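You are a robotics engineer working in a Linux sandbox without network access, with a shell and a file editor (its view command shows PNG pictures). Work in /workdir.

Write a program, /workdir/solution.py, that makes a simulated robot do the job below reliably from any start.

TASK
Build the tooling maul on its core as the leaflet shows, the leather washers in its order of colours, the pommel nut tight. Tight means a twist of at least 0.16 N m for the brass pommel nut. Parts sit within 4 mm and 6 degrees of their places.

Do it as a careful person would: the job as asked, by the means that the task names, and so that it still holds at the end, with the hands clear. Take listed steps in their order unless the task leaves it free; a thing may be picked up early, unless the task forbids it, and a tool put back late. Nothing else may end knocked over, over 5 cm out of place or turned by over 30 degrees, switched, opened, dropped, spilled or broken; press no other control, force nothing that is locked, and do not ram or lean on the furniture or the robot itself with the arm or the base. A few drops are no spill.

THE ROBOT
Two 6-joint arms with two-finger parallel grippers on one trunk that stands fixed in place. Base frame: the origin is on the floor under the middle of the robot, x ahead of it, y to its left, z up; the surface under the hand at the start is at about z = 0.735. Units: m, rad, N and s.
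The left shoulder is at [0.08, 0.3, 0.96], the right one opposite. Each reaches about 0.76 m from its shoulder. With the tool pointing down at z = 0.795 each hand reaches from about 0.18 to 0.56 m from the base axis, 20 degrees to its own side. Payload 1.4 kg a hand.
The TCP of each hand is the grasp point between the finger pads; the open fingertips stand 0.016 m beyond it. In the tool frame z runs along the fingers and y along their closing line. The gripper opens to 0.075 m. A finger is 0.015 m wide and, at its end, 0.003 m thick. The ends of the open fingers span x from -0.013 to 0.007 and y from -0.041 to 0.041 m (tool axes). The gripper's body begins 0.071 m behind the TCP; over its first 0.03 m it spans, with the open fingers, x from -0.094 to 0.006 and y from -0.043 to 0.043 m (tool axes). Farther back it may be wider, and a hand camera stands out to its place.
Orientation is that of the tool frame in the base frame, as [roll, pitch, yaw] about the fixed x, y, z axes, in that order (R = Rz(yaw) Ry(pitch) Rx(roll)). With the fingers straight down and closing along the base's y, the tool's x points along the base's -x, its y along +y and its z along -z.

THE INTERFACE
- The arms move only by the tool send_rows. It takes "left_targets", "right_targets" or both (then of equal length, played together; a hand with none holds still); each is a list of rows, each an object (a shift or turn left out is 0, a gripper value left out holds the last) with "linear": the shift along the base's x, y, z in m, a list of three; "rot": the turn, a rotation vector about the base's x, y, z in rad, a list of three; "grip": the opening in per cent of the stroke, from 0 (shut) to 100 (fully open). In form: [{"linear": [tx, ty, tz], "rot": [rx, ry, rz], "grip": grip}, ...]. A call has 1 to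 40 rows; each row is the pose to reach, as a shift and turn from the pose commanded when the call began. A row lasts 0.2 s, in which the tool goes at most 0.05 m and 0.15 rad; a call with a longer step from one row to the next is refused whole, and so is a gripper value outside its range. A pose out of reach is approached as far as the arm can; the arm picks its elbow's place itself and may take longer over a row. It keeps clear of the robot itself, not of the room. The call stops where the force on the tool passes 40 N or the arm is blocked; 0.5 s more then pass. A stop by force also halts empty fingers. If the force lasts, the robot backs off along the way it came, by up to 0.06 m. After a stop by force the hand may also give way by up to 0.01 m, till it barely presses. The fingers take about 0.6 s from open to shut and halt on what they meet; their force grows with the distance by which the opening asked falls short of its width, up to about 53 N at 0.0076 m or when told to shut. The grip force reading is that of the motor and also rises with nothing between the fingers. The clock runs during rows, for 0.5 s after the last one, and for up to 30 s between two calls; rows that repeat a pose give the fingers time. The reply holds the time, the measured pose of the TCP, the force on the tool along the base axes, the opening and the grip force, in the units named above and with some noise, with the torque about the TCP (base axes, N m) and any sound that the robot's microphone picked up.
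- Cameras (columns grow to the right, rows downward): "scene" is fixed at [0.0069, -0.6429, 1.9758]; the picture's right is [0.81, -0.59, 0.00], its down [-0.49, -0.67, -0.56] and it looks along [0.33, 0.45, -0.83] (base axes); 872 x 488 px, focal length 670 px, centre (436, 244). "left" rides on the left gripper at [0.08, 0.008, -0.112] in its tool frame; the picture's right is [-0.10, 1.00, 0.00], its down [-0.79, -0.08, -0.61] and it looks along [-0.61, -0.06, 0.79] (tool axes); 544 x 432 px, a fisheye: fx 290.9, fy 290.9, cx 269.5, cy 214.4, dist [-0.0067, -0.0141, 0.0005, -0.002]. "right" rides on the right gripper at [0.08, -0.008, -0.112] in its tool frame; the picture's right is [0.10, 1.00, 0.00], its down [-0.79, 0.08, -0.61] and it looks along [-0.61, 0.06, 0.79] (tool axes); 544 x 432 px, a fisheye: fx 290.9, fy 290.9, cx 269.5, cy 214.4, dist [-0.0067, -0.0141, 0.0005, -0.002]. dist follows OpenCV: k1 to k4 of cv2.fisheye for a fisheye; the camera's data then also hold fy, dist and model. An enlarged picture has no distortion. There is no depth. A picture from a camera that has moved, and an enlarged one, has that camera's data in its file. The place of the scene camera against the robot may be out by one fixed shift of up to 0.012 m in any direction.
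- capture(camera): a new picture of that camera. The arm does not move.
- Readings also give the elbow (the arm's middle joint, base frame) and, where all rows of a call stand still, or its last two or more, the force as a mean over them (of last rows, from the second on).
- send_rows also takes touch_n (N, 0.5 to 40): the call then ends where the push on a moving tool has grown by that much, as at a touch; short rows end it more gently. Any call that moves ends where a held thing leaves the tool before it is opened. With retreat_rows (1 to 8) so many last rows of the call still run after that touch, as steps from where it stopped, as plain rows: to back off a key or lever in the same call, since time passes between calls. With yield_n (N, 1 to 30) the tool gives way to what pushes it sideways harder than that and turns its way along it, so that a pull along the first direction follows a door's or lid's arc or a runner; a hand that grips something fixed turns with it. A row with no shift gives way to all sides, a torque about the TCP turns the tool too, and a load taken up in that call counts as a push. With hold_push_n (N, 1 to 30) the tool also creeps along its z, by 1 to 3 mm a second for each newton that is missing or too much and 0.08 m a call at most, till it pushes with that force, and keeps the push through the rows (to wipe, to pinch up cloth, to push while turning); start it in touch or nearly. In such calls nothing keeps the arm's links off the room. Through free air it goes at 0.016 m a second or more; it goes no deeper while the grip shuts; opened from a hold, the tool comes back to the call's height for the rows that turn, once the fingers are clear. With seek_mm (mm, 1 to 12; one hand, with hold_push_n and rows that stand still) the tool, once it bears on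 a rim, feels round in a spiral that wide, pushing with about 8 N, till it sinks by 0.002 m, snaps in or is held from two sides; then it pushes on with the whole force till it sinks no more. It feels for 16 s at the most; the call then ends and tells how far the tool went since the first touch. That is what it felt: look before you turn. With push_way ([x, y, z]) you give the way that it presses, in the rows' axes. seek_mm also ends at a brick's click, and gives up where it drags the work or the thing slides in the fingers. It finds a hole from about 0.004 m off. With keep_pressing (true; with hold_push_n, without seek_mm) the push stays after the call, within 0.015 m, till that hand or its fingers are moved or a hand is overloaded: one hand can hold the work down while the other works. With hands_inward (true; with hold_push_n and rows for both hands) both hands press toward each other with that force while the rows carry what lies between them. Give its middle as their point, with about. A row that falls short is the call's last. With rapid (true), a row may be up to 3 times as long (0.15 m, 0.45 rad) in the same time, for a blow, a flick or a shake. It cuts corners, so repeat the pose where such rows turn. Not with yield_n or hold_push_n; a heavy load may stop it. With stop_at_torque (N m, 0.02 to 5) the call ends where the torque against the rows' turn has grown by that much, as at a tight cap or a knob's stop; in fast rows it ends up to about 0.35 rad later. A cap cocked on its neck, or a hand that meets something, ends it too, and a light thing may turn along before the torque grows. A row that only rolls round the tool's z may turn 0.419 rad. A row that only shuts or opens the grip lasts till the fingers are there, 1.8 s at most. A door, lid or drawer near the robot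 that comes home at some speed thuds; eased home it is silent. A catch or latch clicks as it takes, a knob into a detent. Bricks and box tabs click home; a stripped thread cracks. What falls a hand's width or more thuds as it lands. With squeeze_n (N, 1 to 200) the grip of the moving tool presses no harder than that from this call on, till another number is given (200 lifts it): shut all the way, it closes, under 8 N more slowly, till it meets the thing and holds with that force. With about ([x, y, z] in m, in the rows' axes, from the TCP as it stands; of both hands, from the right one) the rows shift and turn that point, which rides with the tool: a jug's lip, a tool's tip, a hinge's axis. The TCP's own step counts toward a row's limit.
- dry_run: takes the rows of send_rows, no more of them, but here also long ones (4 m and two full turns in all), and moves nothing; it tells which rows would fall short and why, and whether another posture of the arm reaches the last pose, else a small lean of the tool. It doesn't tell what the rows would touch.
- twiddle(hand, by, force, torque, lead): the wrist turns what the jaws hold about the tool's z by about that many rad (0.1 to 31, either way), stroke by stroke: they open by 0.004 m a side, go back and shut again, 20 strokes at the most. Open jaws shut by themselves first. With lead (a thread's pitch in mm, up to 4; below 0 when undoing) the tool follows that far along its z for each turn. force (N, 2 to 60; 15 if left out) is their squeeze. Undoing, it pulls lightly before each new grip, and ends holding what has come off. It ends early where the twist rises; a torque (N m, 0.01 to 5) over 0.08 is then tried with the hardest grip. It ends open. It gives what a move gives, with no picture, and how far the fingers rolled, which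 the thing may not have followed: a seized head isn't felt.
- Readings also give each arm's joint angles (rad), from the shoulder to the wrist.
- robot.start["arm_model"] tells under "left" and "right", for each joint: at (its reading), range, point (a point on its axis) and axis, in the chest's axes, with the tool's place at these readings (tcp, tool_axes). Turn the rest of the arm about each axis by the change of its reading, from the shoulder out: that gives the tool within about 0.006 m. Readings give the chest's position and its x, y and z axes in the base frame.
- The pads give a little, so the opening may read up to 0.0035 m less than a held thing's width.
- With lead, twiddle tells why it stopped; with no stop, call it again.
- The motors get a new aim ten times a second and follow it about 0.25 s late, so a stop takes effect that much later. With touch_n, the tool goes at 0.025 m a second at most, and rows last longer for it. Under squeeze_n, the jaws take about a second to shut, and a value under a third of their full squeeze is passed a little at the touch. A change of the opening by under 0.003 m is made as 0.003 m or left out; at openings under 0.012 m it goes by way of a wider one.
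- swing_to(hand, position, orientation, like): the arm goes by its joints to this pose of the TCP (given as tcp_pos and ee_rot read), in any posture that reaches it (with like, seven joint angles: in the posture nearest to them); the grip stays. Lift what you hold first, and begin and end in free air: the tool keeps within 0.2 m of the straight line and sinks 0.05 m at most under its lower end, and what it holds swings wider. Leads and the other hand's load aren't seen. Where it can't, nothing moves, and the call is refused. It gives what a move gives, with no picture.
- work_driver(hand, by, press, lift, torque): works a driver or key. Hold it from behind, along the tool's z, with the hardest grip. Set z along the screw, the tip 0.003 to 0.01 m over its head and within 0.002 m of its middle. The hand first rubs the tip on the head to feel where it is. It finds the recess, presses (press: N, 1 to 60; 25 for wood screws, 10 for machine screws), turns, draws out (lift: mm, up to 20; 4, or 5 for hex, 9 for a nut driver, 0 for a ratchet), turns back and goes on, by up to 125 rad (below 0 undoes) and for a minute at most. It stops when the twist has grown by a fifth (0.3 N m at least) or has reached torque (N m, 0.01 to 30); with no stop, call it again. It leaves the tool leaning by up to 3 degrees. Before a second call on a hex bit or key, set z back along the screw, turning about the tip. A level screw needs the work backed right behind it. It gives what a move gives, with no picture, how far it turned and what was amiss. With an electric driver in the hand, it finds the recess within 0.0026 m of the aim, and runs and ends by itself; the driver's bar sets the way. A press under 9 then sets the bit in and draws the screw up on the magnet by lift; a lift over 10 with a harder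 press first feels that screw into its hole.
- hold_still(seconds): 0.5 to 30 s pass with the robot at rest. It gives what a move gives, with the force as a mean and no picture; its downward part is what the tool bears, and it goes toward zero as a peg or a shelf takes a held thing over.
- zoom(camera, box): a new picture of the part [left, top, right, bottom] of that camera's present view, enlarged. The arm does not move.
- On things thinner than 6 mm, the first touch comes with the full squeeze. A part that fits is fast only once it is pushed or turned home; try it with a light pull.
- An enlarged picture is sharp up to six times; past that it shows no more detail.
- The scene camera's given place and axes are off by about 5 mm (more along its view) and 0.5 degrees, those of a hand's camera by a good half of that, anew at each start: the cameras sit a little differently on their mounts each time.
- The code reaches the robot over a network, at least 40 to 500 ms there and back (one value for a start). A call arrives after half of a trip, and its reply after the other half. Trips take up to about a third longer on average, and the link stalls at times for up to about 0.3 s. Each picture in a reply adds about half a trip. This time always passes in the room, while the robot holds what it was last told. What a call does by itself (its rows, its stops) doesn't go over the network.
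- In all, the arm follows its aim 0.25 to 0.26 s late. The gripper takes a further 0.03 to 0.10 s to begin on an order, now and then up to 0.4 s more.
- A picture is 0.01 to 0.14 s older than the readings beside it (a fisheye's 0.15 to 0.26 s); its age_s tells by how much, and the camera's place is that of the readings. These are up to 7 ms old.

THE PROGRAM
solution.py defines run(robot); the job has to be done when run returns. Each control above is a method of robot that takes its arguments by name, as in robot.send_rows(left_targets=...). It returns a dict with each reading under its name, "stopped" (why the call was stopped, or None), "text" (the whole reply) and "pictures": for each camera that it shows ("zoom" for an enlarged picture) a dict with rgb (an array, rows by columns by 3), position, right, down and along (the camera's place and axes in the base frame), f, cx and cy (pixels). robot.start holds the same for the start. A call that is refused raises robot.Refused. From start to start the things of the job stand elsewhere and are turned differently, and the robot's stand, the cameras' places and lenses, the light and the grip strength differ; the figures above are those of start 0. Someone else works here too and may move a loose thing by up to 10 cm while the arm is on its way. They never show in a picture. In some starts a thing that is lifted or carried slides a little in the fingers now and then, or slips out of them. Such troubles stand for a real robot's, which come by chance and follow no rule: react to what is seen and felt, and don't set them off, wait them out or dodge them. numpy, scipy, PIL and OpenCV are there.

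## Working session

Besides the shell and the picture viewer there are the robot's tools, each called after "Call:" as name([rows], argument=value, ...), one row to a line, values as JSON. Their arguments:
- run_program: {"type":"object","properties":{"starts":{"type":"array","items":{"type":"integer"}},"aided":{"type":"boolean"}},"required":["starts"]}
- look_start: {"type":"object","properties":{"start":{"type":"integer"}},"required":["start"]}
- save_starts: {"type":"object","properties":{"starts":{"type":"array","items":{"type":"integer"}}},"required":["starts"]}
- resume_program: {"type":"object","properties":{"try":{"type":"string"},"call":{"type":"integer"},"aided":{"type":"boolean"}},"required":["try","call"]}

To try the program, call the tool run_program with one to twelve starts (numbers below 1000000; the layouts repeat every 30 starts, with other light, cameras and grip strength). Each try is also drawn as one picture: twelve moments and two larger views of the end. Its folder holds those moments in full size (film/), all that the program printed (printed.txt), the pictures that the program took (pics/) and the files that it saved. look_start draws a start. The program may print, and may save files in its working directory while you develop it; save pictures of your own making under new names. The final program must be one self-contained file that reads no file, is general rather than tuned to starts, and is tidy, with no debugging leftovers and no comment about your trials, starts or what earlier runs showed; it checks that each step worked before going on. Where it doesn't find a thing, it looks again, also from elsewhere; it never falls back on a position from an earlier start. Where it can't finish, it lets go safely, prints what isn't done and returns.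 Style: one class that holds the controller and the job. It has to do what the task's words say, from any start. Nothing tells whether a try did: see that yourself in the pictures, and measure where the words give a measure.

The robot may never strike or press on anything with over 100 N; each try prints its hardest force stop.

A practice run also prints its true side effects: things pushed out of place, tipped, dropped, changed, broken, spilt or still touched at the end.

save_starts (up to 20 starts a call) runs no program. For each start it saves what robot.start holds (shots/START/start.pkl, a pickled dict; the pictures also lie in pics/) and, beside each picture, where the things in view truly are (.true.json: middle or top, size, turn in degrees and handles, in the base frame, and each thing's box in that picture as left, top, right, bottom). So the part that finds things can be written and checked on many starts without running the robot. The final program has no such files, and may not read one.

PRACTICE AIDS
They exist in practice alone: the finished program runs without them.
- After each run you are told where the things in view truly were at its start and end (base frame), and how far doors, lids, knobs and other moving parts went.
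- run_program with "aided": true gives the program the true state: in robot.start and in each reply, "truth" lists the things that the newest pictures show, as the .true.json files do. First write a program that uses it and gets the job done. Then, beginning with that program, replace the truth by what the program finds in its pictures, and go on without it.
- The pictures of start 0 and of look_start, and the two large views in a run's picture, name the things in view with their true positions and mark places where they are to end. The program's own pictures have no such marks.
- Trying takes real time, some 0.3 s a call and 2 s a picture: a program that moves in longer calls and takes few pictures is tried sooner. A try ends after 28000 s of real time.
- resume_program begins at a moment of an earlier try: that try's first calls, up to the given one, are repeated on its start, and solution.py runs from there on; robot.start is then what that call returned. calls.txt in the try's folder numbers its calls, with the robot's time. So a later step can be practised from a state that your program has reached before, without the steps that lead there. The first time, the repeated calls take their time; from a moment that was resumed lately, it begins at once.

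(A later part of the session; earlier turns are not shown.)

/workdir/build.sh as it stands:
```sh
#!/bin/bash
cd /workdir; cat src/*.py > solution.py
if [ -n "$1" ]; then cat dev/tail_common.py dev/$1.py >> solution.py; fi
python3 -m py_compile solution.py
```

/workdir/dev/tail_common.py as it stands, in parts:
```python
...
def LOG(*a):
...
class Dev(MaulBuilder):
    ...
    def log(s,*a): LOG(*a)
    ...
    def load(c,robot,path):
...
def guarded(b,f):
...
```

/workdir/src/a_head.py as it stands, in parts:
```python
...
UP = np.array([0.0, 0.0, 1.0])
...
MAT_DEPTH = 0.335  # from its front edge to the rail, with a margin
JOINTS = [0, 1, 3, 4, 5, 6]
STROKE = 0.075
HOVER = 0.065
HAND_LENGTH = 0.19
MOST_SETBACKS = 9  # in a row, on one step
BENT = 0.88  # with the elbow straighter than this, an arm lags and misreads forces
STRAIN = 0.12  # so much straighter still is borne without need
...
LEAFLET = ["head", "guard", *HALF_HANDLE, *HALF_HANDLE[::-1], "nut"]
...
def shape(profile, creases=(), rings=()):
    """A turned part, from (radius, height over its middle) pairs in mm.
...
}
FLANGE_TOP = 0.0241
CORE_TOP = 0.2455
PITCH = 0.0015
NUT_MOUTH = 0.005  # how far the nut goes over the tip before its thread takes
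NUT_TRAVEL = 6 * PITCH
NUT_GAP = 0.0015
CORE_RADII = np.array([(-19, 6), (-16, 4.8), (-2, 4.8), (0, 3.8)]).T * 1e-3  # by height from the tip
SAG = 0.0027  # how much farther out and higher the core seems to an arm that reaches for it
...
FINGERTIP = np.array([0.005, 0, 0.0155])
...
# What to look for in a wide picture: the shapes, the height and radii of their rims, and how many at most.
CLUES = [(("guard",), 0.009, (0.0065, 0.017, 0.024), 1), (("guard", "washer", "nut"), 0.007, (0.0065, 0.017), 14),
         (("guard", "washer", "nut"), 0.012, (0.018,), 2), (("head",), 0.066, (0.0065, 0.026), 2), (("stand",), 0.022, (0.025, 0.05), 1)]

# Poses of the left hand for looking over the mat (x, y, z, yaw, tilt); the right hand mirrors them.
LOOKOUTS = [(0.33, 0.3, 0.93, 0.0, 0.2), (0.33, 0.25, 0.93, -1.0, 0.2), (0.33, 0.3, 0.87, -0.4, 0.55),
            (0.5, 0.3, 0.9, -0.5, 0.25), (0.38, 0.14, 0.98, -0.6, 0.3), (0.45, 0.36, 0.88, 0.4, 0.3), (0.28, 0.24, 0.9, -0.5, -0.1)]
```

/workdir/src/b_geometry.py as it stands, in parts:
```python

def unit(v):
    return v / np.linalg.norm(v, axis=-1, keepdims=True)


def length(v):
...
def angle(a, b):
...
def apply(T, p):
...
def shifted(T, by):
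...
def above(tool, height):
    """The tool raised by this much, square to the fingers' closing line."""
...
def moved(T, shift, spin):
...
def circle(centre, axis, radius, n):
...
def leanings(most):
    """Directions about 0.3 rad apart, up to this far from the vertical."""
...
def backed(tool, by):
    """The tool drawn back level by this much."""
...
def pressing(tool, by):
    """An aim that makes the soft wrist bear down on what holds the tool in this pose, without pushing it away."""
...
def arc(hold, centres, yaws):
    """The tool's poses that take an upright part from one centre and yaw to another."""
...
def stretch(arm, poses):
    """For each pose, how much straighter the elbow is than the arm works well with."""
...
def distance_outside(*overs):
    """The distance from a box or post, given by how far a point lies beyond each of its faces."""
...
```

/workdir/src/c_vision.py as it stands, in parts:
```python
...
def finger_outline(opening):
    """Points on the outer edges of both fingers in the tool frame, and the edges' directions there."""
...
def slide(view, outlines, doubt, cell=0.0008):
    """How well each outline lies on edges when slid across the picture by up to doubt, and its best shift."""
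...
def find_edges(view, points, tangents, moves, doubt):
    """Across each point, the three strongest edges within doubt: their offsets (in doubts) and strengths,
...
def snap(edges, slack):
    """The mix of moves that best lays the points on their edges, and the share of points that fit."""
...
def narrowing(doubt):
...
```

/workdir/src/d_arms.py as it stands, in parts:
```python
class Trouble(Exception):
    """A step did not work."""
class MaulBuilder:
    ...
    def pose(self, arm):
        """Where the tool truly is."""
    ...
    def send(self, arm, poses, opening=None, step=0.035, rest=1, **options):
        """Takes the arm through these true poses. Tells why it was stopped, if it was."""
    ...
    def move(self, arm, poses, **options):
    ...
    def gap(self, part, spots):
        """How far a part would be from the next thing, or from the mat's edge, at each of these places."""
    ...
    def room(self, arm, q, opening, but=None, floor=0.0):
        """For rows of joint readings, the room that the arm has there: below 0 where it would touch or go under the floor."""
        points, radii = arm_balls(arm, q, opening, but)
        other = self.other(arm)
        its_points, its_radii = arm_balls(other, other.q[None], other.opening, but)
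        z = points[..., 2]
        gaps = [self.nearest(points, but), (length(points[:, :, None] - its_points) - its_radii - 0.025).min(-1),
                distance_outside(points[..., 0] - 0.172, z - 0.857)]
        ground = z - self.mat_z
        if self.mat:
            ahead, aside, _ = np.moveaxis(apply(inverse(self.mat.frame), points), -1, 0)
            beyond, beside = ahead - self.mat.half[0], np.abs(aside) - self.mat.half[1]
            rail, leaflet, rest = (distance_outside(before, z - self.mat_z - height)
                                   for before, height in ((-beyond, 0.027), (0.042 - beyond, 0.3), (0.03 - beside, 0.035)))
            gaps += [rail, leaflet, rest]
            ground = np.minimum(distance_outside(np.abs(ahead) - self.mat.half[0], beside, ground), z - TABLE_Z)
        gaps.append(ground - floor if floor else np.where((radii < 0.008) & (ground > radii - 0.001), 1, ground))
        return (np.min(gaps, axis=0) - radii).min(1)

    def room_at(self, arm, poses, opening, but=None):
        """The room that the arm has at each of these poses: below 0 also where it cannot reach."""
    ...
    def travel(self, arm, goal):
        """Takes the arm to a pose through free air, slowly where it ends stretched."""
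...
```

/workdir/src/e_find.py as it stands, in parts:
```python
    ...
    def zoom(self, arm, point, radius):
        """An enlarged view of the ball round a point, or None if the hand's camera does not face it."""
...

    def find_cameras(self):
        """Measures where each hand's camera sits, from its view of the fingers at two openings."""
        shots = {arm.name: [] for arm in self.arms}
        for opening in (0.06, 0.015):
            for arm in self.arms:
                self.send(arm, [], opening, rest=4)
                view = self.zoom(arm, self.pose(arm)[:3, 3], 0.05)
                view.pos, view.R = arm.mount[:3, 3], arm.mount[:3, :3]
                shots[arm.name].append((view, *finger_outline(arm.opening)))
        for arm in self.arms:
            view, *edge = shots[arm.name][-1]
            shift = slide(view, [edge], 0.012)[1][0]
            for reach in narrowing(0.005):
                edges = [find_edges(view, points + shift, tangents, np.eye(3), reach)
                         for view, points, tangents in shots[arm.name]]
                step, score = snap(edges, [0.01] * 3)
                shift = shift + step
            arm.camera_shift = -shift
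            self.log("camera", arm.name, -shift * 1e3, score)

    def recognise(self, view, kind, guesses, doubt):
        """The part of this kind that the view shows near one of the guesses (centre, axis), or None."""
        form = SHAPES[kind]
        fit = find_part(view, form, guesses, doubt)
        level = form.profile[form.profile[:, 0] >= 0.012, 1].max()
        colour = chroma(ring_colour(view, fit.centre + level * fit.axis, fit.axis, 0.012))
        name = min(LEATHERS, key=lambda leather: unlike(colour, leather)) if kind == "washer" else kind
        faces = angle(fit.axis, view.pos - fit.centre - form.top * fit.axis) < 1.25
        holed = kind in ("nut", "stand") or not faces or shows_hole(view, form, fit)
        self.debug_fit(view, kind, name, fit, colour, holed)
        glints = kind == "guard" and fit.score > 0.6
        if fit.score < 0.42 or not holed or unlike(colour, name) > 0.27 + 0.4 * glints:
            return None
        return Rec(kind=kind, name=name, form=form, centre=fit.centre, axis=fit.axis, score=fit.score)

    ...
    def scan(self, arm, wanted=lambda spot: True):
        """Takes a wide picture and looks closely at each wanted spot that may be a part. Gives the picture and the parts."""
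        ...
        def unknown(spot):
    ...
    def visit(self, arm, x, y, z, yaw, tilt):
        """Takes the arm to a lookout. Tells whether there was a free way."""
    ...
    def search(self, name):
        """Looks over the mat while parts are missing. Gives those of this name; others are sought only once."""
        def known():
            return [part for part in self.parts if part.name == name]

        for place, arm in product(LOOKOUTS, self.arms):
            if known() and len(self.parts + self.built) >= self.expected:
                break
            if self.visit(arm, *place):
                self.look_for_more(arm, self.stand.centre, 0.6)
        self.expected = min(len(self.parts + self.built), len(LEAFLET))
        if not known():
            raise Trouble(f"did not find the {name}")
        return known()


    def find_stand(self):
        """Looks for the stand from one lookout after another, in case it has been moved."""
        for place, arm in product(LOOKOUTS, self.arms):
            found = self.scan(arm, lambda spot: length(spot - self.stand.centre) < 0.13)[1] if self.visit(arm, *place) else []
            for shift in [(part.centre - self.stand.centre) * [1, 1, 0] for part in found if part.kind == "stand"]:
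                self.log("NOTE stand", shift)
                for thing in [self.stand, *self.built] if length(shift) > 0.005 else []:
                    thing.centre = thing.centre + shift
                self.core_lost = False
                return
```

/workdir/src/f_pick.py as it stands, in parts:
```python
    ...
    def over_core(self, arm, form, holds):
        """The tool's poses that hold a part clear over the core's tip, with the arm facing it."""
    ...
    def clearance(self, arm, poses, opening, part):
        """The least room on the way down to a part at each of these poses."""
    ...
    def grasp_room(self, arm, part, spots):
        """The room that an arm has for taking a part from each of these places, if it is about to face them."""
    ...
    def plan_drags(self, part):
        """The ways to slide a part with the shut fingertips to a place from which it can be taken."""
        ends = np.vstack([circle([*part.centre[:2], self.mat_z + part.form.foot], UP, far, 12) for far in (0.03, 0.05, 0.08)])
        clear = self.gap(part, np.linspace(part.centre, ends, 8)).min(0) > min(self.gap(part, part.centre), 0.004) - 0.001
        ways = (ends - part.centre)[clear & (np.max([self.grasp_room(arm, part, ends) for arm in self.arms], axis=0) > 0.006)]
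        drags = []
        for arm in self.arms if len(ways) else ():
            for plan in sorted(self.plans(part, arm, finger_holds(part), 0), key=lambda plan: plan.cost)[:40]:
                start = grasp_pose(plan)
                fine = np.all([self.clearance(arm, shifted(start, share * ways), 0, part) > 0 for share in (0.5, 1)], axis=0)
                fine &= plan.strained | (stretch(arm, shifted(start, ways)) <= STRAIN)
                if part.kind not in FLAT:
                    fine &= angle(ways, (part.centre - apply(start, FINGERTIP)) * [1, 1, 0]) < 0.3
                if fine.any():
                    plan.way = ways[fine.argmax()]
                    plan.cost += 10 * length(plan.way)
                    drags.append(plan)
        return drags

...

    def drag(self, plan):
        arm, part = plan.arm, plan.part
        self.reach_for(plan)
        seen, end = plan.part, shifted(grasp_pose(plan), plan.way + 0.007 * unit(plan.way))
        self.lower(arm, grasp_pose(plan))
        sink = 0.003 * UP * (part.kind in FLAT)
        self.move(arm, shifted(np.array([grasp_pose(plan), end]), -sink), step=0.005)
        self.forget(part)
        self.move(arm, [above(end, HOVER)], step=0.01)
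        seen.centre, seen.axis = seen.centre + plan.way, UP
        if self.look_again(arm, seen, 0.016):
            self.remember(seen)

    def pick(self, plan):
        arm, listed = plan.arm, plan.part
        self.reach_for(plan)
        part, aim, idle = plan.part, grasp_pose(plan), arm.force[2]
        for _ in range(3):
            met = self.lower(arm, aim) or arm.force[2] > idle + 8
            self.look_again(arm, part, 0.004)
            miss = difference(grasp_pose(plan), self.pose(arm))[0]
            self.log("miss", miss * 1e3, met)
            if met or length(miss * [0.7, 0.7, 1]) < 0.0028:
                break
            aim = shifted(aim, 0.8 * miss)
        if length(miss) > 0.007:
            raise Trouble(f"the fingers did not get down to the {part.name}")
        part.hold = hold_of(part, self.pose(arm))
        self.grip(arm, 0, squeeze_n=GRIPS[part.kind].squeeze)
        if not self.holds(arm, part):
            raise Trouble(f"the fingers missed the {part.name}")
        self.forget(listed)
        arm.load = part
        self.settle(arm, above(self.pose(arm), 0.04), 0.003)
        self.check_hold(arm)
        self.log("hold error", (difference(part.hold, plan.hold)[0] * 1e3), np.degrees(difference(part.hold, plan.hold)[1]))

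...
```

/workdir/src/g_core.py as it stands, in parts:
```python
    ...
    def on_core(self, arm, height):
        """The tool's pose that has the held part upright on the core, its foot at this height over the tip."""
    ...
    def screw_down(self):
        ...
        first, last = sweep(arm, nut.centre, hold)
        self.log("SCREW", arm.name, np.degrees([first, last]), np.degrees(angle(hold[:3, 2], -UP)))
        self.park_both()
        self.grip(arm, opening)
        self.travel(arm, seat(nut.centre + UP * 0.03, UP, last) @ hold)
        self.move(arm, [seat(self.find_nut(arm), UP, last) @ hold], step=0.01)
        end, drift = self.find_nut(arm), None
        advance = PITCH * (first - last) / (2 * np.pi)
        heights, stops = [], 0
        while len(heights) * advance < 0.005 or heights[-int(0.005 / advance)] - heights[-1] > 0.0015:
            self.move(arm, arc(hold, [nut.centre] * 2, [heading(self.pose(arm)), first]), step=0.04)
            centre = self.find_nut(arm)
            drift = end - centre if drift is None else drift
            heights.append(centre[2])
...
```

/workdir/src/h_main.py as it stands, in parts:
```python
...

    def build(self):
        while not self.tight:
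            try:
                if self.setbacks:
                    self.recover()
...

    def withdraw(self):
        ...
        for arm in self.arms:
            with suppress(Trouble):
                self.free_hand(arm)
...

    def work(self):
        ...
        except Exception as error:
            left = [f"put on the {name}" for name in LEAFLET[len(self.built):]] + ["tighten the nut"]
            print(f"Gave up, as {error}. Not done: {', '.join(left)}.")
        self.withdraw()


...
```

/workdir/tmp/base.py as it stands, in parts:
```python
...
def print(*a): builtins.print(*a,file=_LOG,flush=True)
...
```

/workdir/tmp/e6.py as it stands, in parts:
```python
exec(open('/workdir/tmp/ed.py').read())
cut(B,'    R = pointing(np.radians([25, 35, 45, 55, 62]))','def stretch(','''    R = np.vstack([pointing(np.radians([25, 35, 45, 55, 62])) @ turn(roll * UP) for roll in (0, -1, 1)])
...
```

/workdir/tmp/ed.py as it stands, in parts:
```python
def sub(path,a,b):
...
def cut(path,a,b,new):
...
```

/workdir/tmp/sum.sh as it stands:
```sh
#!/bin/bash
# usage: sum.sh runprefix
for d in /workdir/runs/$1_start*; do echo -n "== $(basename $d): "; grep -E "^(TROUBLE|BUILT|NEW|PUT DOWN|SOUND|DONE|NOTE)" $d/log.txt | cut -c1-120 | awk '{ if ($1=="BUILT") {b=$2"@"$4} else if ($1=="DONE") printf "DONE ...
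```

View /workdir/tmp/v.png

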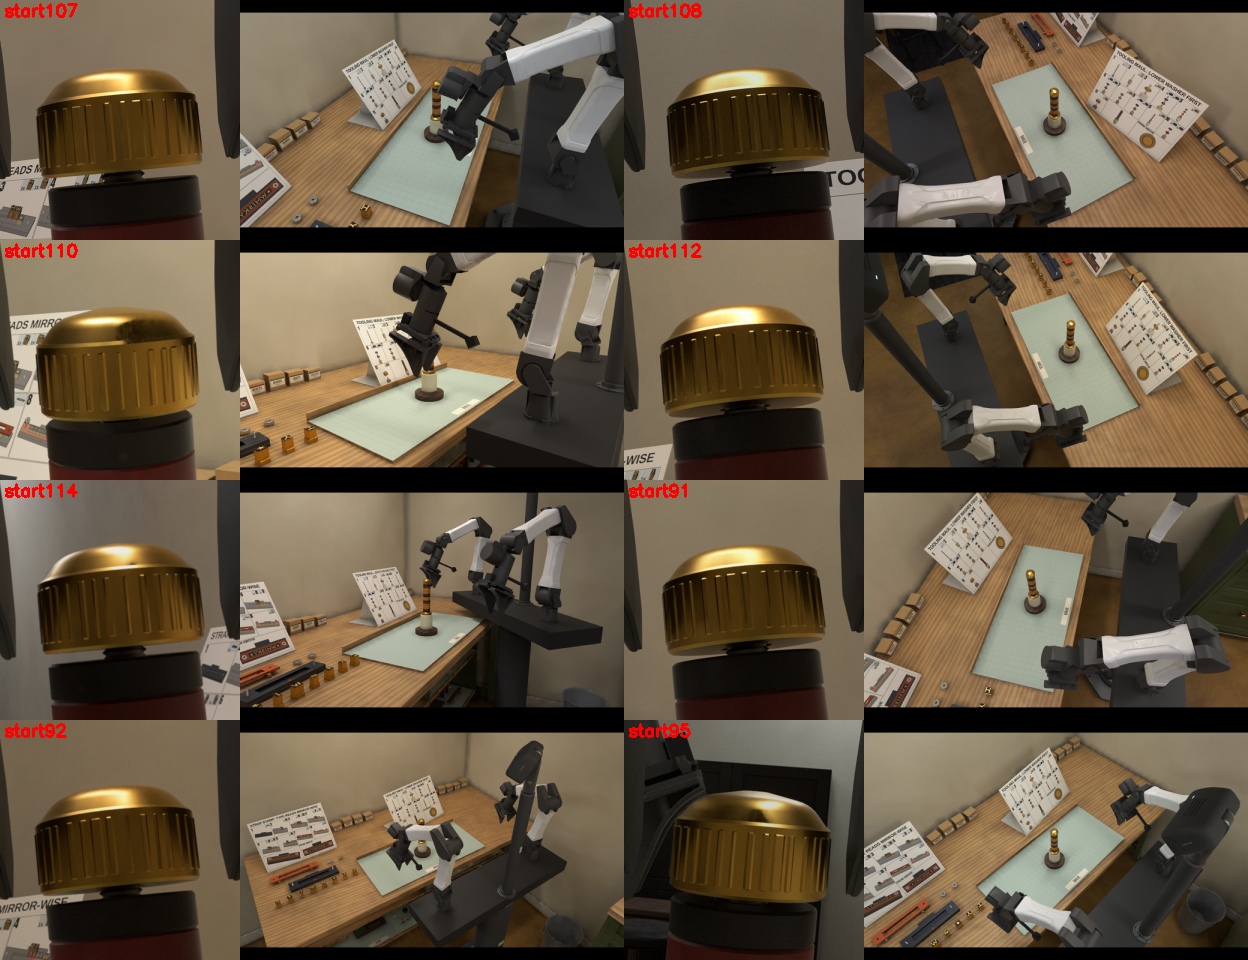

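```bash
cd /workdir
cat > final.sh <<'E'
#!/bin/bash
cd /workdir
cat src/*.py | grep -vE '^\s*self\.(log|debug_\w+)\(.*\)$' | sed 's/ as trouble:/:/' > solution.py
python3 -m py_compile solution.py && ! grep -nE 'self\.log|debug|open\(|pickle' solution.py
E
chmod +x final.sh; ./final.sh; wc solution.py; awk '{ if (length>120) n++; if (length>130) m++ } END {print n, m}' solution.py; python3 -m pyflakes solution.py; python3 -m pycodestyle --version; python3 -m flake8 --version; python3 -m pylint --version; cat tmp/ed.py; cat res.sh; ls dev
```

```text
 1509  9252 75405 solution.py
27 2
def sub(path,a,b):
    s=open('/workdir/src/'+path).read(); assert s.count(a)==1,(path,a,s.count(a)); open('/workdir/src/'+path,'w').write(s.replace(a,b))
def cut(path,a,b,new):
    s=open('/workdir/src/'+path).read(); i=s.index(a); j=s.index(b,i) if b else len(s); open('/workdir/src/'+path,'w').write(s[:i]+new+s[j:])
A,B,C,D,E,F,G,H='a_head.py b_geometry.py c_vision.py d_arms.py e_find.py f_pick.py g_core.py h_main.py'.split()
#!/bin/bash
# res.sh run N [upto] -> builds a resume program; prints the call
cd /workdir; ./build.sh t_res; echo "STATE='/workdir/runs/$1/state$2.pkl'; UPTO=${3:-0}" >> solution.py
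grep -E "^(BUILT $2 |SAVED)" runs/$1/log.txt
cal2.py
calib_study.py
dbg.py
det_study.py
dims.py
dims2.py
finger_study.py
lib.py
mat_study.py
model_study.py
t_all.py
t_hand.py
t_id.py
t_nut1.py
t_nut2.py
t_nut3.py
t_nut4.py
t_nut5.py
t_pick.py
t_probe.py
t_res.py
t_short.py
t_stack.py
t_step.py
t_survey.py
t_x.py
tail_common.py
vis.py
python3.13: No module named pyflakes
python3.13: No module named pycodestyle
python3.13: No module named flake8
python3.13: No module named pylint
```

```bash
cd /workdir; grep -h "^camera" runs/04[13]*/log.txt runs/03[678]*/log.txt | tr -d '[]' | awk '{print $NF, $2, $3,$4,$5}' | sort -n | sed -n '1,6p;$p'; awk 'length>120 {print FILENAME": "FNR": "length}' src/*.py | wc -l; awk 'length>120 && !/self\.log/ {print FILENAME":"FNR":"$0}' src/*.py | cut -c5-; cat dev/t_res.py
```

```text
0.4127 left 0.4313 -0.233 -2.6313
0.414 left 0.4343 -0.2313 -2.6409
0.4375 right 4.9043 -0.2162 0.55
0.465 right 1.3235 -1.9012 5.6763
0.47 left 6.6594 -0.6277 0.5467
0.4949 left 1.3132 -1.9458 2.7557
0.725 left -0.0616 -0.1176 -1.2396
30
a_head.py:53:    "nut": shape([(16.7, -11.6), (17.7, -10.9), (18.05, -9.2), (18.05, 1.9), (17.7, 3.8), (17, 4.6), (13.1, 9), (10.6, 10.1),
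a_head.py:76:                       (-44, 0, -170, 36), (5, 0, -118, 9), (30, 0, -118, 9), (55, 0, -118, 9), (87, 0, -119, 19)]) * 1e-3
a_head.py:89:         (("guard", "washer", "nut"), 0.012, (0.018,), 2), (("head",), 0.066, (0.0065, 0.026), 2), (("stand",), 0.022, (0.025, 0.05), 1)]
a_head.py:93:            (0.5, 0.3, 0.9, -0.5, 0.25), (0.38, 0.14, 0.98, -0.6, 0.3), (0.45, 0.36, 0.88, 0.4, 0.3), (0.28, 0.24, 0.9, -0.5, -0.1)]
b_geometry.py:98:    """The joint readings at these true poses, or as near as the joints' ranges allow; and whether each pose is reached."""
c_vision.py:67:            pieces += [([r + chamfer, z + chamfer, 0], [r + chamfer, z + chamfer, hidden]), ([r, z, hidden], [r, z, np.pi])]
d_arms.py:114:        return self.mat_z + FLANGE_TOP + sum(part.form.foot + part.form.top for part in self.built if part.kind != "nut")
d_arms.py:142:        """For rows of joint readings, the room that the arm has there: below 0 where it would touch or go under the floor."""
d_arms.py:154:                                   for before, height in ((-beyond, 0.027), (0.042 - beyond, 0.3), (0.03 - beside, 0.035)))
e_find.py:63:            guesses = [(centre, axis) for axis in leanings(0.53 * (kind != "stand")) if angle(axis, view.pos - centre) < 1.3]
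e_find.py:70:        """Takes a wide picture and looks closely at each wanted spot that may be a part. Gives the picture and the parts."""
e_find.py:94:            if part.kind != "stand" and unknown(part.centre) and abs(part.centre[2] - part.form.foot - self.mat_z) < 0.014:
e_find.py:220:            found = self.scan(arm, lambda spot: length(spot - self.stand.centre) < 0.13)[1] if self.visit(arm, *place) else []
f_pick.py:17:                room[fine] = np.minimum(room[fine], self.room_at(arm, backed(above(poses[fine], height), back), opening, part))
f_pick.py:62:        ends = np.vstack([circle([*part.centre[:2], self.mat_z + part.form.foot], UP, far, 12) for far in (0.03, 0.05, 0.08)])
f_pick.py:63:        clear = self.gap(part, np.linspace(part.centre, ends, 8)).min(0) > min(self.gap(part, part.centre), 0.004) - 0.001
f_pick.py:64:        ways = (ends - part.centre)[clear & (np.max([self.grasp_room(arm, part, ends) for arm in self.arms], axis=0) > 0.006)]
f_pick.py:69:                fine = np.all([self.clearance(arm, shifted(start, share * ways), 0, part) > 0 for share in (0.5, 1)], axis=0)
f_pick.py:96:        """Corrects a part's pose by a close look, trying other guesses (centre, axis) too. Tells whether it was there."""
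f_pick.py:131:        """Brings the hand close over a part, looking at it on the way. The plan then has the part as this arm makes it out."""
f_pick.py:200:        spots = apply(self.mat.frame, np.mgrid[-0.2:0.21:0.02, -0.4:0.41:0.02, 0:1].reshape(3, -1).T) + UP * part.form.foot
g_core.py:30:        """How far off the arm makes out the core's tip, by a part on top of the stack; None if that is not seen there."""
g_core.py:70:        """Takes the held part to the core and puts it over the tip; if it catches, a little farther out, then nearer."""
g_core.py:125:        """Presses the nut that is lined up lightly on the tip, and turns it back, then forward. Tells whether it is on."""
g_core.py:126:        self.move(arm, [backed(self.on_core(arm, -0.001), 0.0005), pressing(self.on_core(arm, -NUT_MOUTH), 0.008)], step=0.002)
g_core.py:183:            stroke = arc(pressing(hold, 0.003 * bool(self.setbacks)), [centre, centre + drift - advance * UP], [first, last])
h_main.py:65:        """Ends with both hands empty and clear of the work. What cannot be laid down elsewhere is set down below the hand."""
def run(robot):
    b=Dev.load(robot,STATE); b.SZ=192
    def job():
        if UPTO:
            while len(b.built)<UPTO:
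                try:
                    if b.setbacks: b.recover()
                    b.advance(); b.setbacks=0; b.debug_built()
                except Trouble as t:
                    LOG('TROUBLE',t); b.setbacks+=1
                    if b.setbacks>3: raise
        else: b.build(); b.withdraw()
        LOG('DONE',b.calls)
    guarded(b,job)
```

```bash
cd /workdir; rm -rf tmp/src_043; cp -r src tmp/src_043; cat > tmp/e7.py <<'E'
exec(open('/workdir/tmp/ed.py').read())
sub(A,'''    "nut": shape([(16.7, -11.6), (17.7, -10.9), (18.05, -9.2), (18.05, 1.9), (17.7, 3.8), (17, 4.6), (13.1, 9), (10.6, 10.1),
                  (5.8, 11), (1, 11.7)], [4]),''','''    "nut": shape([(16.7, -11.6), (17.7, -10.9), (18.05, -9.2), (18.05, 1.9), (17.7, 3.8), (17, 4.6), (13.1, 9),
                  (10.6, 10.1), (5.8, 11), (1, 11.7)], [4]),''')
sub(A,'''(55, 0, -118, 9), (87, 0, -119, 19)]) * 1e-3''','''(55, 0, -118, 9),
                       (87, 0, -119, 19)]) * 1e-3''')
cut(A,'CLUES = [','\n\n\ndef unit','''CLUES = [(("guard",), 0.009, (0.0065, 0.017, 0.024), 1),
         (("guard", "washer", "nut"), 0.007, (0.0065, 0.017), 14),
         (("guard", "washer", "nut"), 0.012, (0.018,), 2),
         (("head",), 0.066, (0.0065, 0.026), 2),
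         (("stand",), 0.022, (0.025, 0.05), 1)]

# Poses of the left hand for looking over the mat (x, y, z, yaw, tilt); the right hand mirrors them.
LOOKOUTS = [(0.33, 0.3, 0.93, 0.0, 0.2), (0.33, 0.25, 0.93, -1.0, 0.2), (0.33, 0.3, 0.87, -0.4, 0.55),
            (0.5, 0.3, 0.9, -0.5, 0.25), (0.38, 0.14, 0.98, -0.6, 0.3), (0.45, 0.36, 0.88, 0.4, 0.3),
            (0.28, 0.24, 0.9, -0.5, -0.1)]''')
sub(A,'''JOINTS = [0, 1, 3, 4, 5, 6]
''','''PLINTH_FRONT, PLINTH_TOP = 0.172, 0.857  # of the plate that carries the arms
JOINTS = [0, 1, 3, 4, 5, 6]  # those of the seven readings that move
''')
sub(A,'''HOVER = 0.065
HAND_LENGTH = 0.19
''','''HOVER = 0.065
HAND_LENGTH = 0.19  # from the wrist to the tool
''')
sub(A,'''FLANGE_TOP = 0.0241
CORE_TOP = 0.2455
''','''FLANGE_TOP, CORE_TOP = 0.0241, 0.2455  # over the mat
''')
sub(A,'''NUT_GAP = 0.0015
''','''NUT_GAP = 0.0015  # between its rim and the top washer when it is home
''')
sub(A,'''* 1e-3

FINGERTIP''','''* 1e-3
FINGERTIP''')
sub(B,'''"""The joint readings at these true poses, or as near as the joints' ranges allow; and whether each pose is reached."""''','''"""The joint readings at these true poses, or as near as the joints can go; and whether each is reached."""''')
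sub(C,'''            pieces += [([r + chamfer, z + chamfer, 0], [r + chamfer, z + chamfer, hidden]), ([r, z, hidden], [r, z, np.pi])]''','''            lip = [r + chamfer, z + chamfer]
            pieces += [([*lip, 0], [*lip, hidden]), ([r, z, hidden], [r, z, np.pi])]''')
sub(D,'''        return self.mat_z + FLANGE_TOP + sum(part.form.foot + part.form.top for part in self.built if part.kind != "nut")''','''        heights = [part.form.foot + part.form.top for part in self.built if part.kind != "nut"]
        return self.mat_z + FLANGE_TOP + sum(heights)''')
sub(D,'''"""For rows of joint readings, the room that the arm has there: below 0 where it would touch or go under the floor."""''','''"""The room that the arm has at rows of joint readings: below 0 where it would touch or go under the floor.

        It counts the things on the mat, the other arm, the plinth, the rail, the leaflet and the rest of the bench."""''')
sub(D,'''distance_outside(points[..., 0] - 0.172, z - 0.857)]''','''distance_outside(points[..., 0] - PLINTH_FRONT, z - PLINTH_TOP)]''')
sub(D,'''            rail, leaflet, rest = (distance_outside(before, z - self.mat_z - height)
                                   for before, height in ((-beyond, 0.027), (0.042 - beyond, 0.3), (0.03 - beside, 0.035)))
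            gaps += [rail, leaflet, rest]
''','''            rail, leaflet, bench = (-beyond, 0.027), (0.042 - beyond, 0.3), (0.03 - beside, 0.035)
            gaps += [distance_outside(before, ground - height) for before, height in (rail, leaflet, bench)]
''')
sub(E,'''            guesses = [(centre, axis) for axis in leanings(0.53 * (kind != "stand")) if angle(axis, view.pos - centre) < 1.3]''','''            axes = leanings(0 if kind == "stand" else 0.53)
            guesses = [(centre, axis) for axis in axes if angle(axis, view.pos - centre) < 1.3]''')
sub(E,'''"""Takes a wide picture and looks closely at each wanted spot that may be a part. Gives the picture and the parts."""''','''"""Takes a wide picture and looks closely at each wanted spot that may be a part. Gives picture and parts."""''')
sub(E,'''            if part.kind != "stand" and unknown(part.centre) and abs(part.centre[2] - part.form.foot - self.mat_z) < 0.014:''','''            lies = abs(part.centre[2] - part.form.foot - self.mat_z) < 0.014
            if lies and part.kind != "stand" and unknown(part.centre):''')
cut(E,'''        return known()
''',None,'''        return known()

    def find_stand(self):
        """Looks for the stand from one lookout after another, in case it has been moved."""
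        for place, arm in product(LOOKOUTS, self.arms):
            if not self.visit(arm, *place):
                continue
            for part in self.scan(arm, lambda spot: length(spot - self.stand.centre) < 0.13)[1]:
                if part.kind == "stand":
                    shift = (part.centre - self.stand.centre) * [1, 1, 0]
                    self.log("NOTE stand", shift)
                    if length(shift) > 0.005:
                        for thing in [self.stand, *self.built]:
                            thing.centre = thing.centre + shift
                    self.core_lost = False
                    return

''')
cut(E,'    def find_cameras','    def recognise','''    def sight_fingers(self, arm):
        """Measures where a hand's camera sits, from its view of the fingers. Tells whether they showed."""
        shots = []
        for opening in (0.06, 0.015):
            self.send(arm, [], opening, rest=4)
            view = self.zoom(arm, self.pose(arm)[:3, 3], 0.05)
            view.pos, view.R = arm.mount[:3, 3], arm.mount[:3, :3]
            shots.append((view, *finger_outline(arm.opening)))
        shift = slide(view, [finger_outline(arm.opening)], 0.012)[1][0]
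        for reach in narrowing(0.005):
            edges = [find_edges(view, points + shift, tangents, np.eye(3), reach) for view, points, tangents in shots]
            step, score = snap(edges, [0.01] * 3)
            shift = shift + step
        self.log("camera", arm.name, -shift * 1e3, score)
        arm.camera_shift = -shift
        return score > 0.25

    def find_cameras(self):
        for arm in self.arms:
            elsewhere = (self.visit(arm, *place) and self.sight_fingers(arm) for place in LOOKOUTS)
            if not self.sight_fingers(arm) and not any(elsewhere):
                raise Trouble(f"the {arm.name} camera does not show the fingers")

''')
sub(F,'''                room[fine] = np.minimum(room[fine], self.room_at(arm, backed(above(poses[fine], height), back), opening, part))''','''                raised = backed(above(poses[fine], height), back)
                room[fine] = np.minimum(room[fine], self.room_at(arm, raised, opening, part))''')
cut(F,'        ends = np.vstack([circle([*part.centre[:2]','        drags = []','''        flat = [*part.centre[:2], self.mat_z + part.form.foot]
        ends = np.vstack([circle(flat, UP, far, 12) for far in (0.03, 0.05, 0.08)])
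        least_gap = min(self.gap(part, part.centre), 0.004) - 0.001
        clear = self.gap(part, np.linspace(part.centre, ends, 8)).min(0) > least_gap
        handy = np.max([self.grasp_room(arm, part, ends) for arm in self.arms], axis=0) > 0.006
        ways = ends[clear & handy] - part.centre
''')
sub(F,'''                fine = np.all([self.clearance(arm, shifted(start, share * ways), 0, part) > 0 for share in (0.5, 1)], axis=0)
                fine &= plan.strained | (stretch(arm, shifted(start, ways)) <= STRAIN)
''','''                fine = plan.strained | (stretch(arm, shifted(start, ways)) <= STRAIN)
                for share in (0.5, 1):
                    fine &= self.clearance(arm, shifted(start, share * ways), 0, part) > 0
''')
sub(F,'''"""Corrects a part's pose by a close look, trying other guesses (centre, axis) too. Tells whether it was there."""''','''"""Corrects a part's pose by a close look, trying other guesses too. Tells whether it was there."""''')
sub(F,'''"""Brings the hand close over a part, looking at it on the way. The plan then has the part as this arm makes it out."""''','''"""Brings the hand close over a part, looking at it on the way. The plan then has it as this arm sees it."""''')
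sub(F,'''        spots = apply(self.mat.frame, np.mgrid[-0.2:0.21:0.02, -0.4:0.41:0.02, 0:1].reshape(3, -1).T) + UP * part.form.foot
''','''        grid = np.mgrid[-0.2:0.21:0.02, -0.4:0.41:0.02, 0:1].reshape(3, -1).T
        spots = apply(self.mat.frame, grid) + UP * part.form.foot
''')
sub(F,'''    def drag(self, plan):
''','''    def drag(self, plan):
        """Slides a part over the mat with the shut fingertips, and looks where it has got to."""
''')
sub(F,'''    def pick(self, plan):
''','''    def pick(self, plan):
        """Takes a part and lifts it."""
''')
sub(G,'''"""How far off the arm makes out the core's tip, by a part on top of the stack; None if that is not seen there."""''','''"""How far off the arm makes out the core's tip, by a part on top of the stack; None if that isn't there."""''')
sub(G,'''"""Takes the held part to the core and puts it over the tip; if it catches, a little farther out, then nearer."""''','''"""Takes the held part to the core and puts it over the tip; if it catches, farther out, then nearer."""''')
sub(G,'''"""Presses the nut that is lined up lightly on the tip, and turns it back, then forward. Tells whether it is on."""
        self.move(arm, [backed(self.on_core(arm, -0.001), 0.0005), pressing(self.on_core(arm, -NUT_MOUTH), 0.008)], step=0.002)
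''','''"""Presses the nut lightly on the tip, and turns it back, then forward. Tells whether it is on."""
        way = [backed(self.on_core(arm, -0.001), 0.0005), pressing(self.on_core(arm, -NUT_MOUTH), 0.008)]
        self.move(arm, way, step=0.002)
''')
sub(G,'''            stroke = arc(pressing(hold, 0.003 * bool(self.setbacks)), [centre, centre + drift - advance * UP], [first, last])
''','''            stroke = arc(firm_hold, [centre, centre + drift - advance * UP], [first, last])
''')
sub(G,'''        heights, stops = [], 0
''','''        firm_hold = pressing(hold, 0.003 if self.setbacks else 0)
        heights, stops = [], 0
''')
sub(H,'''"""Ends with both hands empty and clear of the work. What cannot be laid down elsewhere is set down below the hand."""''','''"""Ends with both hands empty and clear. What cannot be laid down elsewhere is set down below the hand."""''')
sub(H,'''    def build(self):
''','''    def build(self):
        """Works through the leaflet; a step that fails is done again."""
''')
E
python3 tmp/e7.py; awk 'length>120 && !/self\.log/ {print FILENAME":"FNR":"$0}' src/*.py | cut -c5-; tail -c 200 src/e_find.py | cat -A | tail -4; head -3 src/f_pick.py; tail -c 100 src/d_arms.py | cat -A | tail -3; grep -n "SAG\|FLANGE_TOP" src/a_head.py
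```

```text
a_head.py:90:         (("guard", "washer", "nut"), 0.012, (0.018,), 2), (("head",), 0.066, (0.0065, 0.026), 2), (("stand",), 0.022, (0.025, 0.05), 1)]
a_head.py:94:            (0.5, 0.3, 0.9, -0.5, 0.25), (0.38, 0.14, 0.98, -0.6, 0.3), (0.45, 0.36, 0.88, 0.4, 0.3), (0.28, 0.24, 0.9, -0.5, -0.1)]
b_geometry.py:98:    """The joint readings at these true poses, or as near as the joints' ranges allow; and whether each pose is reached."""
c_vision.py:67:            pieces += [([r + chamfer, z + chamfer, 0], [r + chamfer, z + chamfer, hidden]), ([r, z, hidden], [r, z, np.pi])]
d_arms.py:114:        return self.mat_z + FLANGE_TOP + sum(part.form.foot + part.form.top for part in self.built if part.kind != "nut")
d_arms.py:142:        """For rows of joint readings, the room that the arm has there: below 0 where it would touch or go under the floor."""
d_arms.py:154:                                   for before, height in ((-beyond, 0.027), (0.042 - beyond, 0.3), (0.03 - beside, 0.035)))
e_find.py:63:            guesses = [(centre, axis) for axis in leanings(0.53 * (kind != "stand")) if angle(axis, view.pos - centre) < 1.3]
e_find.py:70:        """Takes a wide picture and looks closely at each wanted spot that may be a part. Gives the picture and the parts."""
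e_find.py:94:            if part.kind != "stand" and unknown(part.centre) and abs(part.centre[2] - part.form.foot - self.mat_z) < 0.014:
e_find.py:220:            found = self.scan(arm, lambda spot: length(spot - self.stand.centre) < 0.13)[1] if self.visit(arm, *place) else []
f_pick.py:17:                room[fine] = np.minimum(room[fine], self.room_at(arm, backed(above(poses[fine], height), back), opening, part))
f_pick.py:62:        ends = np.vstack([circle([*part.centre[:2], self.mat_z + part.form.foot], UP, far, 12) for far in (0.03, 0.05, 0.08)])
f_pick.py:63:        clear = self.gap(part, np.linspace(part.centre, ends, 8)).min(0) > min(self.gap(part, part.centre), 0.004) - 0.001
f_pick.py:64:        ways = (ends - part.centre)[clear & (np.max([self.grasp_room(arm, part, ends) for arm in self.arms], axis=0) > 0.006)]
f_pick.py:69:                fine = np.all([self.clearance(arm, shifted(start, share * ways), 0, part) > 0 for share in (0.5, 1)], axis=0)
f_pick.py:96:        """Corrects a part's pose by a close look, trying other guesses (centre, axis) too. Tells whether it was there."""
f_pick.py:131:        """Brings the hand close over a part, looking at it on the way. The plan then has the part as this arm makes it out."""
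f_pick.py:200:        spots = apply(self.mat.frame, np.mgrid[-0.2:0.21:0.02, -0.4:0.41:0.02, 0:1].reshape(3, -1).T) + UP * part.form.foot
g_core.py:30:        """How far off the arm makes out the core's tip, by a part on top of the stack; None if that is not seen there."""
g_core.py:70:        """Takes the held part to the core and puts it over the tip; if it catches, a little farther out, then nearer."""
g_core.py:125:        """Presses the nut that is lined up lightly on the tip, and turns it back, then forward. Tells whether it is on."""
g_core.py:126:        self.move(arm, [backed(self.on_core(arm, -0.001), 0.0005), pressing(self.on_core(arm, -NUT_MOUTH), 0.008)], step=0.002)
g_core.py:183:            stroke = arc(pressing(hold, 0.003 * bool(self.setbacks)), [centre, centre + drift - advance * UP], [first, last])
h_main.py:65:        """Ends with both hands empty and clear of the work. What cannot be laid down elsewhere is set down below the hand."""
                    thing.centre = thing.centre + shift$
                self.core_lost = False$
                return$
$
    # ---- picking up

    def core(self, height):
     if length(difference(goal, self.pose(arm))[0]) > 0.02:$
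                self.travel(arm, goal)$
$
57:FLANGE_TOP = 0.0241
64:SAG = 0.0027  # how much farther out and higher the core seems to an arm that reaches for itTraceback (most recent call last):
  File "/workdir/tmp/e7.py", line 7, in <module>
    cut(A,'CLUES = [','\n\n\ndef unit','''CLUES = [(("guard",), 0.009, (0.0065, 0.017, 0.024), 1),
    ~~~^^^^^^^^^^^^^^^^^^^^^^^^^^^^^^^^^^^^^^^^^^^^^^^^^^^^^^^^^^^^^^^^^^^^^^^^^^^^^^^^^^^^^^^^^^^
             (("guard", "washer", "nut"), 0.007, (0.0065, 0.017), 14),
             ^^^^^^^^^^^^^^^^^^^^^^^^^^^^^^^^^^^^^^^^^^^^^^^^^^^^^^^^^
    ...<6 lines>...
                (0.5, 0.3, 0.9, -0.5, 0.25), (0.38, 0.14, 0.98, -0.6, 0.3), (0.45, 0.36, 0.88, 0.4, 0.3),
                ^^^^^^^^^^^^^^^^^^^^^^^^^^^^^^^^^^^^^^^^^^^^^^^^^^^^^^^^^^^^^^^^^^^^^^^^^^^^^^^^^^^^^^^^^
                (0.28, 0.24, 0.9, -0.5, -0.1)]''')
                ^^^^^^^^^^^^^^^^^^^^^^^^^^^^^^^^^^
  File "<string>", line 4, in cut
ValueError: substring not found
```

```bash
cd /workdir; cp tmp/src_043/* src/; python3 - <<'E'
s=open('/workdir/tmp/e7.py').read()
s=s.replace("""cut(A,'CLUES = [','\\n\\n\\ndef unit',""","""cut(A,'CLUES = [',None,""").replace("""            (0.28, 0.24, 0.9, -0.5, -0.1)]''')""","""            (0.28, 0.24, 0.9, -0.5, -0.1)]\n''')""")
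open('/workdir/tmp/e7.py','w').write(s)
E
python3 tmp/e7.py; awk 'length>120 && !/self\.log/ {print FILENAME":"FNR":"$0}' src/*.py | cut -c5-160; ./final.sh; python3 - <<'E'
import re,ast,collections
s=open('/workdir/solution.py').read(); L=s.split('\n')
for i,l in enumerate(L):
    if re.match(r'(def|class) ',l) and not (L[i-1]=='' and L[i-2]=='' and L[i-3]!=''): print('gap',i,l)
    if re.match(r'    (def |# ----)',l) and not (L[i-1]=='' and L[i-2]!=''): print('gap',i,l)
t=ast.parse(s); words=collections.Counter(re.findall(r'\w+',s))
for n in ast.walk(t):
    if isinstance(n,ast.FunctionDef):
        if words[n.name]<2: print('unused def',n.name)
        st={x.id for x in ast.walk(n) if isinstance(x,ast.Name) and isinstance(x.ctx,ast.Store)}|{a.arg for a in n.args.args}
        ld={x.id for x in ast.walk(n) if isinstance(x,ast.Name) and isinstance(x.ctx,ast.Load)}
        if st-ld-{'_'}: print(n.name,st-ld)
print([w for w in words if w.isupper() and words[w]==1 and len(w)>2])
E
```

```text
gap 98 def unit(v):
gap 551     def fit(centre, axis, reach):
unused def run
unused def __init__
pose {'self'}
station {'self'}
placed {'self'}
recognise {'self'}
holds {'self'}
['INTER_LINEAR', 'BORDER_REPLICATE', 'INTER_AREA', 'MORPH_OPEN']
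```

```bash
cd /workdir; sed -n 92,104p solution.py | cut -c1-100; head -4 src/b_geometry.py; cat dev/t_x.py; grep -E "^BUILT (3|4) " runs/043_start95/log.txt
```

```text
         (("stand",), 0.022, (0.025, 0.05), 1)]

# Poses of the left hand for looking over the mat (x, y, z, yaw, tilt); the right hand mirrors them.
LOOKOUTS = [(0.33, 0.3, 0.93, 0.0, 0.2), (0.33, 0.25, 0.93, -1.0, 0.2), (0.33, 0.3, 0.87, -0.4, 0.55
            (0.5, 0.3, 0.9, -0.5, 0.25), (0.38, 0.14, 0.98, -0.6, 0.3), (0.45, 0.36, 0.88, 0.4, 0.3)
            (0.28, 0.24, 0.9, -0.5, -0.1)]

def unit(v):
    return v / np.linalg.norm(v, axis=-1, keepdims=True)


def length(v):
    return np.linalg.norm(v, axis=-1)

def unit(v):
    return v / np.linalg.norm(v, axis=-1, keepdims=True)

def run(robot):
    b=Dev.load(robot,'/workdir/runs/038_start47/state17.pkl'); b.SZ=192
    def job():
        b.park_both(); part=[p for p in b.parts if p.name=='black'][0]
        for sb in (0,2):
            b.setbacks=sb
            plan=b.best_plan(b.plan_grasps(part)); arm=plan.arm
            path=b.route(arm,hover_pose(plan),arm.opening)
            LOG(posture(arm,path)[0][:,2], path[:,2,3])
            b.move(arm,path,rest=2)
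            for i in range(10):
                v=b.zoom(arm,part.centre,0.06)
                f=find_part(v,part.form,[(part.centre,UP)],0.04)
                LOG(i,list(b.last) if i==0 else '',b.last['pictures']['zoom'].get('age_s'),v.pos,v.R[:,2],((f.centre-part.centre)*1e3).round(1),round(f.score,2))
                if i==6: b.note(robot.hold_still(seconds=1))
            b.park_both()
    guarded(b,job)
BUILT 3 call 374 cpu 85
BUILT 4 call 405 cpu 90
```

```bash
cd /workdir; echo >> src/a_head.py; cat > dev/t_x.py <<'E'
def run(robot):
    b=Dev.load(robot,'/workdir/runs/043_start95/state4.pkl'); b.SZ=192
    def job():
        for t in [b.stand,*b.built]: t.centre=t.centre+[0.02,0.03,0]
        enter=b.enter
        def failing(arm):
            if len(b.built)>=6:
                b.travel(arm,b.over_core(arm,arm.load.form,arm.load.hold)); raise ValueError('a test error came up')
            enter(arm)
        b.enter=failing; b.find_cameras=b.survey=lambda:None
        b.work()
        LOG('DONE',b.calls)
    guarded(b,job)
E
./build.sh t_x
```

```text
(no output)
```

Call:
resume_program(try="043_start95", call=405)

```text
start 95: the program crashed; ended at 551 s after 132 calls; force stops 0; side effects: none; picture: runs/044_start95/film.png
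truly, at the start (base frame, m): cream maul head middle [0.624, 0.11, 0.777], turned -61.0 degrees; brass guard middle [0.465, -0.208, 0.75], turned 38.0 degrees; black leather washer middle [0.647, 0.26, 0.748], turned 103.0 degrees; burgundy leather washer middle [0.606, -0.252, 0.748], turned 34.0 degrees; tan leather washer middle [0.389, 0.073, 0.748], turned -151.0 degrees; tan leather washer middle [0.383, -0.386, 0.748], turned 52.0 degrees; tan leather washer middle [0.572, -0.051, 0.748], turned 76.0 degrees; burgundy leather washer middle [0.418, -0.097, 0.748], turned 97.0 degrees; black leather washer middle [0.338, -0.014, 0.748], turned -50.0 degrees; tan leather washer middle [0.422, 0.196, 0.748], turned -170.0 degrees; tan leather washer middle [0.575, 0.326, 0.748], turned -68.0 degrees; black leather washer middle [0.501, -0.28, 0.748], turned 89.0 degrees; burgundy leather washer middle [0.515, -0.129, 0.748], turned 38.0 degrees; tan leather washer middle [0.444, 0.301, 0.748], turned 8.0 degrees; tan leather washer middle [0.644, -0.124, 0.748], turned -113.0 degrees; tan leather washer middle [0.5, 0.28, 0.748], turned 26.0 degrees
truly, at the end (base frame, m): cream maul head middle [0.501, -0.043, 0.801], turned -80.0 degrees; brass guard middle [0.5, -0.043, 0.84], turned 65.0 degrees; black leather washer middle [0.647, 0.26, 0.748], turned 103.0 degrees; burgundy leather washer middle [0.606, -0.252, 0.748], turned 34.0 degrees; tan leather washer middle [0.389, 0.073, 0.748], turned -151.0 degrees; tan leather washer middle [0.475, 0.074, 0.748], turned 109.0 degrees; tan leather washer middle [0.572, -0.051, 0.748], turned 76.0 degrees; burgundy leather washer middle [0.5, -0.043, 0.858], turned 97.0 degrees; black leather washer middle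 [0.338, -0.014, 0.748], turned -50.0 degrees; tan leather washer middle [0.5, -0.043, 0.866], turned 167.0 degrees; tan leather washer middle [0.575, 0.326, 0.748], turned -68.0 degrees; black leather washer middle [0.501, -0.28, 0.748], turned 89.0 degrees; burgundy leather washer middle [0.515, -0.129, 0.748], turned 38.0 degrees; tan leather washer middle [0.444, 0.301, 0.748], turned 8.0 degrees; tan leather washer middle [0.644, -0.124, 0.748], turned -113.0 degrees; tan leather washer middle [0.5, 0.28, 0.748], turned 26.0 degrees
Gave up, as Can't get local object 'run.<locals>.job.<locals>.failing'. Not done: put on the tan, put on the tan, put on the burgundy, put on the black, put on the tan, put on the tan, put on the black, put on the burgundy, put on the tan, put on the tan, put on the tan, put on the burgundy, put on the black, put on the nut, tighten the nut.
Traceback (most recent call last):
  File "solution.py", line 1642, in run
    guarded(b,job)
    ~~~~~~~^^^^^^^
  File "solution.py", line 1629, in guarded
    b.flush('ids',1920//getattr(b,'SZ',160)); b.save('end.pkl'); pickle.dump(RECS,open('recs.pkl','wb'))
                                              ~~~~~~^^^^^^^^^^^
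  File "solution.py", line 1619, in save
    pickle.dump(d,open(name,'wb'))
    ~~~~~~~~~~~^^^^^^^^^^^^^^^^^^^
AttributeError: Can't get local object 'run.<locals>.job.<locals>.failing'
```

```bash
cd /workdir; tmp/sum.sh 044; python3 - <<'E'
exec(open('/workdir/tmp/ed.py').read())
sub(H,'''            left = [f"put on the {name}" for name in LEAFLET[len(self.built):]] + ["tighten the nut"]
            print(f"Gave up, as {error}. Not done: {', '.join(left)}.")
''','''            missing = ", ".join(LEAFLET[len(self.built):]) or "nothing"
            print(f"Gave up: {error}. The nut is not tight. Still to go on the core: {missing}.")
''')
s=open('/workdir/src/h_main.py').read().replace("with suppress(Trouble):","with suppress(Trouble, self.robot.Refused):"); open('/workdir/src/h_main.py','w').write(s)
E
cat > dev/t_x.py <<'E'
def failing(b,arm):
    b.travel(arm,b.over_core(arm,arm.load.form,arm.load.hold)); raise ValueError('a test error came up')
def run(robot):
    Dev.enter=failing; Dev.find_cameras=Dev.survey=lambda s:None
    b=Dev.load(robot,'/workdir/runs/043_start95/state4.pkl'); b.SZ=192
    guarded(b,b.work)
E
./build.sh t_x
```

```text
== 044_start95: 
  [after ] TROUBLE the core is not where it was 
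  [after ] PUT DOWN [0.4695 0.0727 0.7618] 0 
  [after ] NOTE stand [-0.0201 -0.0296 -0.    ] DONE@537 last 5@533
```

Call:
resume_program(try="043_start95", call=405)

```text
start 95: the program ran to its end; ended at 430 s after 27 calls; force stops 0; side effects: none; picture: runs/045_start95/film.png
truly, at the start (base frame, m): cream maul head middle [0.624, 0.11, 0.777], turned -61.0 degrees; brass guard middle [0.465, -0.208, 0.75], turned 38.0 degrees; black leather washer middle [0.647, 0.26, 0.748], turned 103.0 degrees; burgundy leather washer middle [0.606, -0.252, 0.748], turned 34.0 degrees; tan leather washer middle [0.389, 0.073, 0.748], turned -151.0 degrees; tan leather washer middle [0.383, -0.386, 0.748], turned 52.0 degrees; tan leather washer middle [0.572, -0.051, 0.748], turned 76.0 degrees; burgundy leather washer middle [0.418, -0.097, 0.748], turned 97.0 degrees; black leather washer middle [0.338, -0.014, 0.748], turned -50.0 degrees; tan leather washer middle [0.422, 0.196, 0.748], turned -170.0 degrees; tan leather washer middle [0.575, 0.326, 0.748], turned -68.0 degrees; black leather washer middle [0.501, -0.28, 0.748], turned 89.0 degrees; burgundy leather washer middle [0.515, -0.129, 0.748], turned 38.0 degrees; tan leather washer middle [0.444, 0.301, 0.748], turned 8.0 degrees; tan leather washer middle [0.644, -0.124, 0.748], turned -113.0 degrees; tan leather washer middle [0.5, 0.28, 0.748], turned 26.0 degrees
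truly, at the end (base frame, m): cream maul head middle [0.501, -0.043, 0.801], turned -80.0 degrees; brass guard middle [0.5, -0.043, 0.84], turned 65.0 degrees; black leather washer middle [0.647, 0.26, 0.748], turned 103.0 degrees; burgundy leather washer middle [0.606, -0.252, 0.748], turned 34.0 degrees; tan leather washer middle [0.389, 0.073, 0.748], turned -151.0 degrees; tan leather washer middle [0.432, -0.123, 0.748], turned 93.0 degrees; tan leather washer middle [0.572, -0.051, 0.748], turned 76.0 degrees; burgundy leather washer middle [0.5, -0.043, 0.858], turned 97.0 degrees; black leather washer middle [0.338, -0.014, 0.748], turned -50.0 degrees; tan leather washer middle [0.422, 0.196, 0.748], turned -170.0 degrees; tan leather washer middle [0.575, 0.326, 0.748], turned -68.0 degrees; black leather washer middle [0.501, -0.28, 0.748], turned 89.0 degrees; burgundy leather washer middle [0.515, -0.129, 0.748], turned 38.0 degrees; tan leather washer middle [0.444, 0.301, 0.748], turned 8.0 degrees; tan leather washer middle [0.644, -0.124, 0.748], turned -113.0 degrees; tan leather washer middle [0.5, 0.28, 0.748], turned 26.0 degrees
Gave up: a test error came up. The nut is not tight. Still to go on the core: tan, tan, tan, burgundy, black, tan, tan, black, burgundy, tan, tan, tan, burgundy, black, nut.
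```

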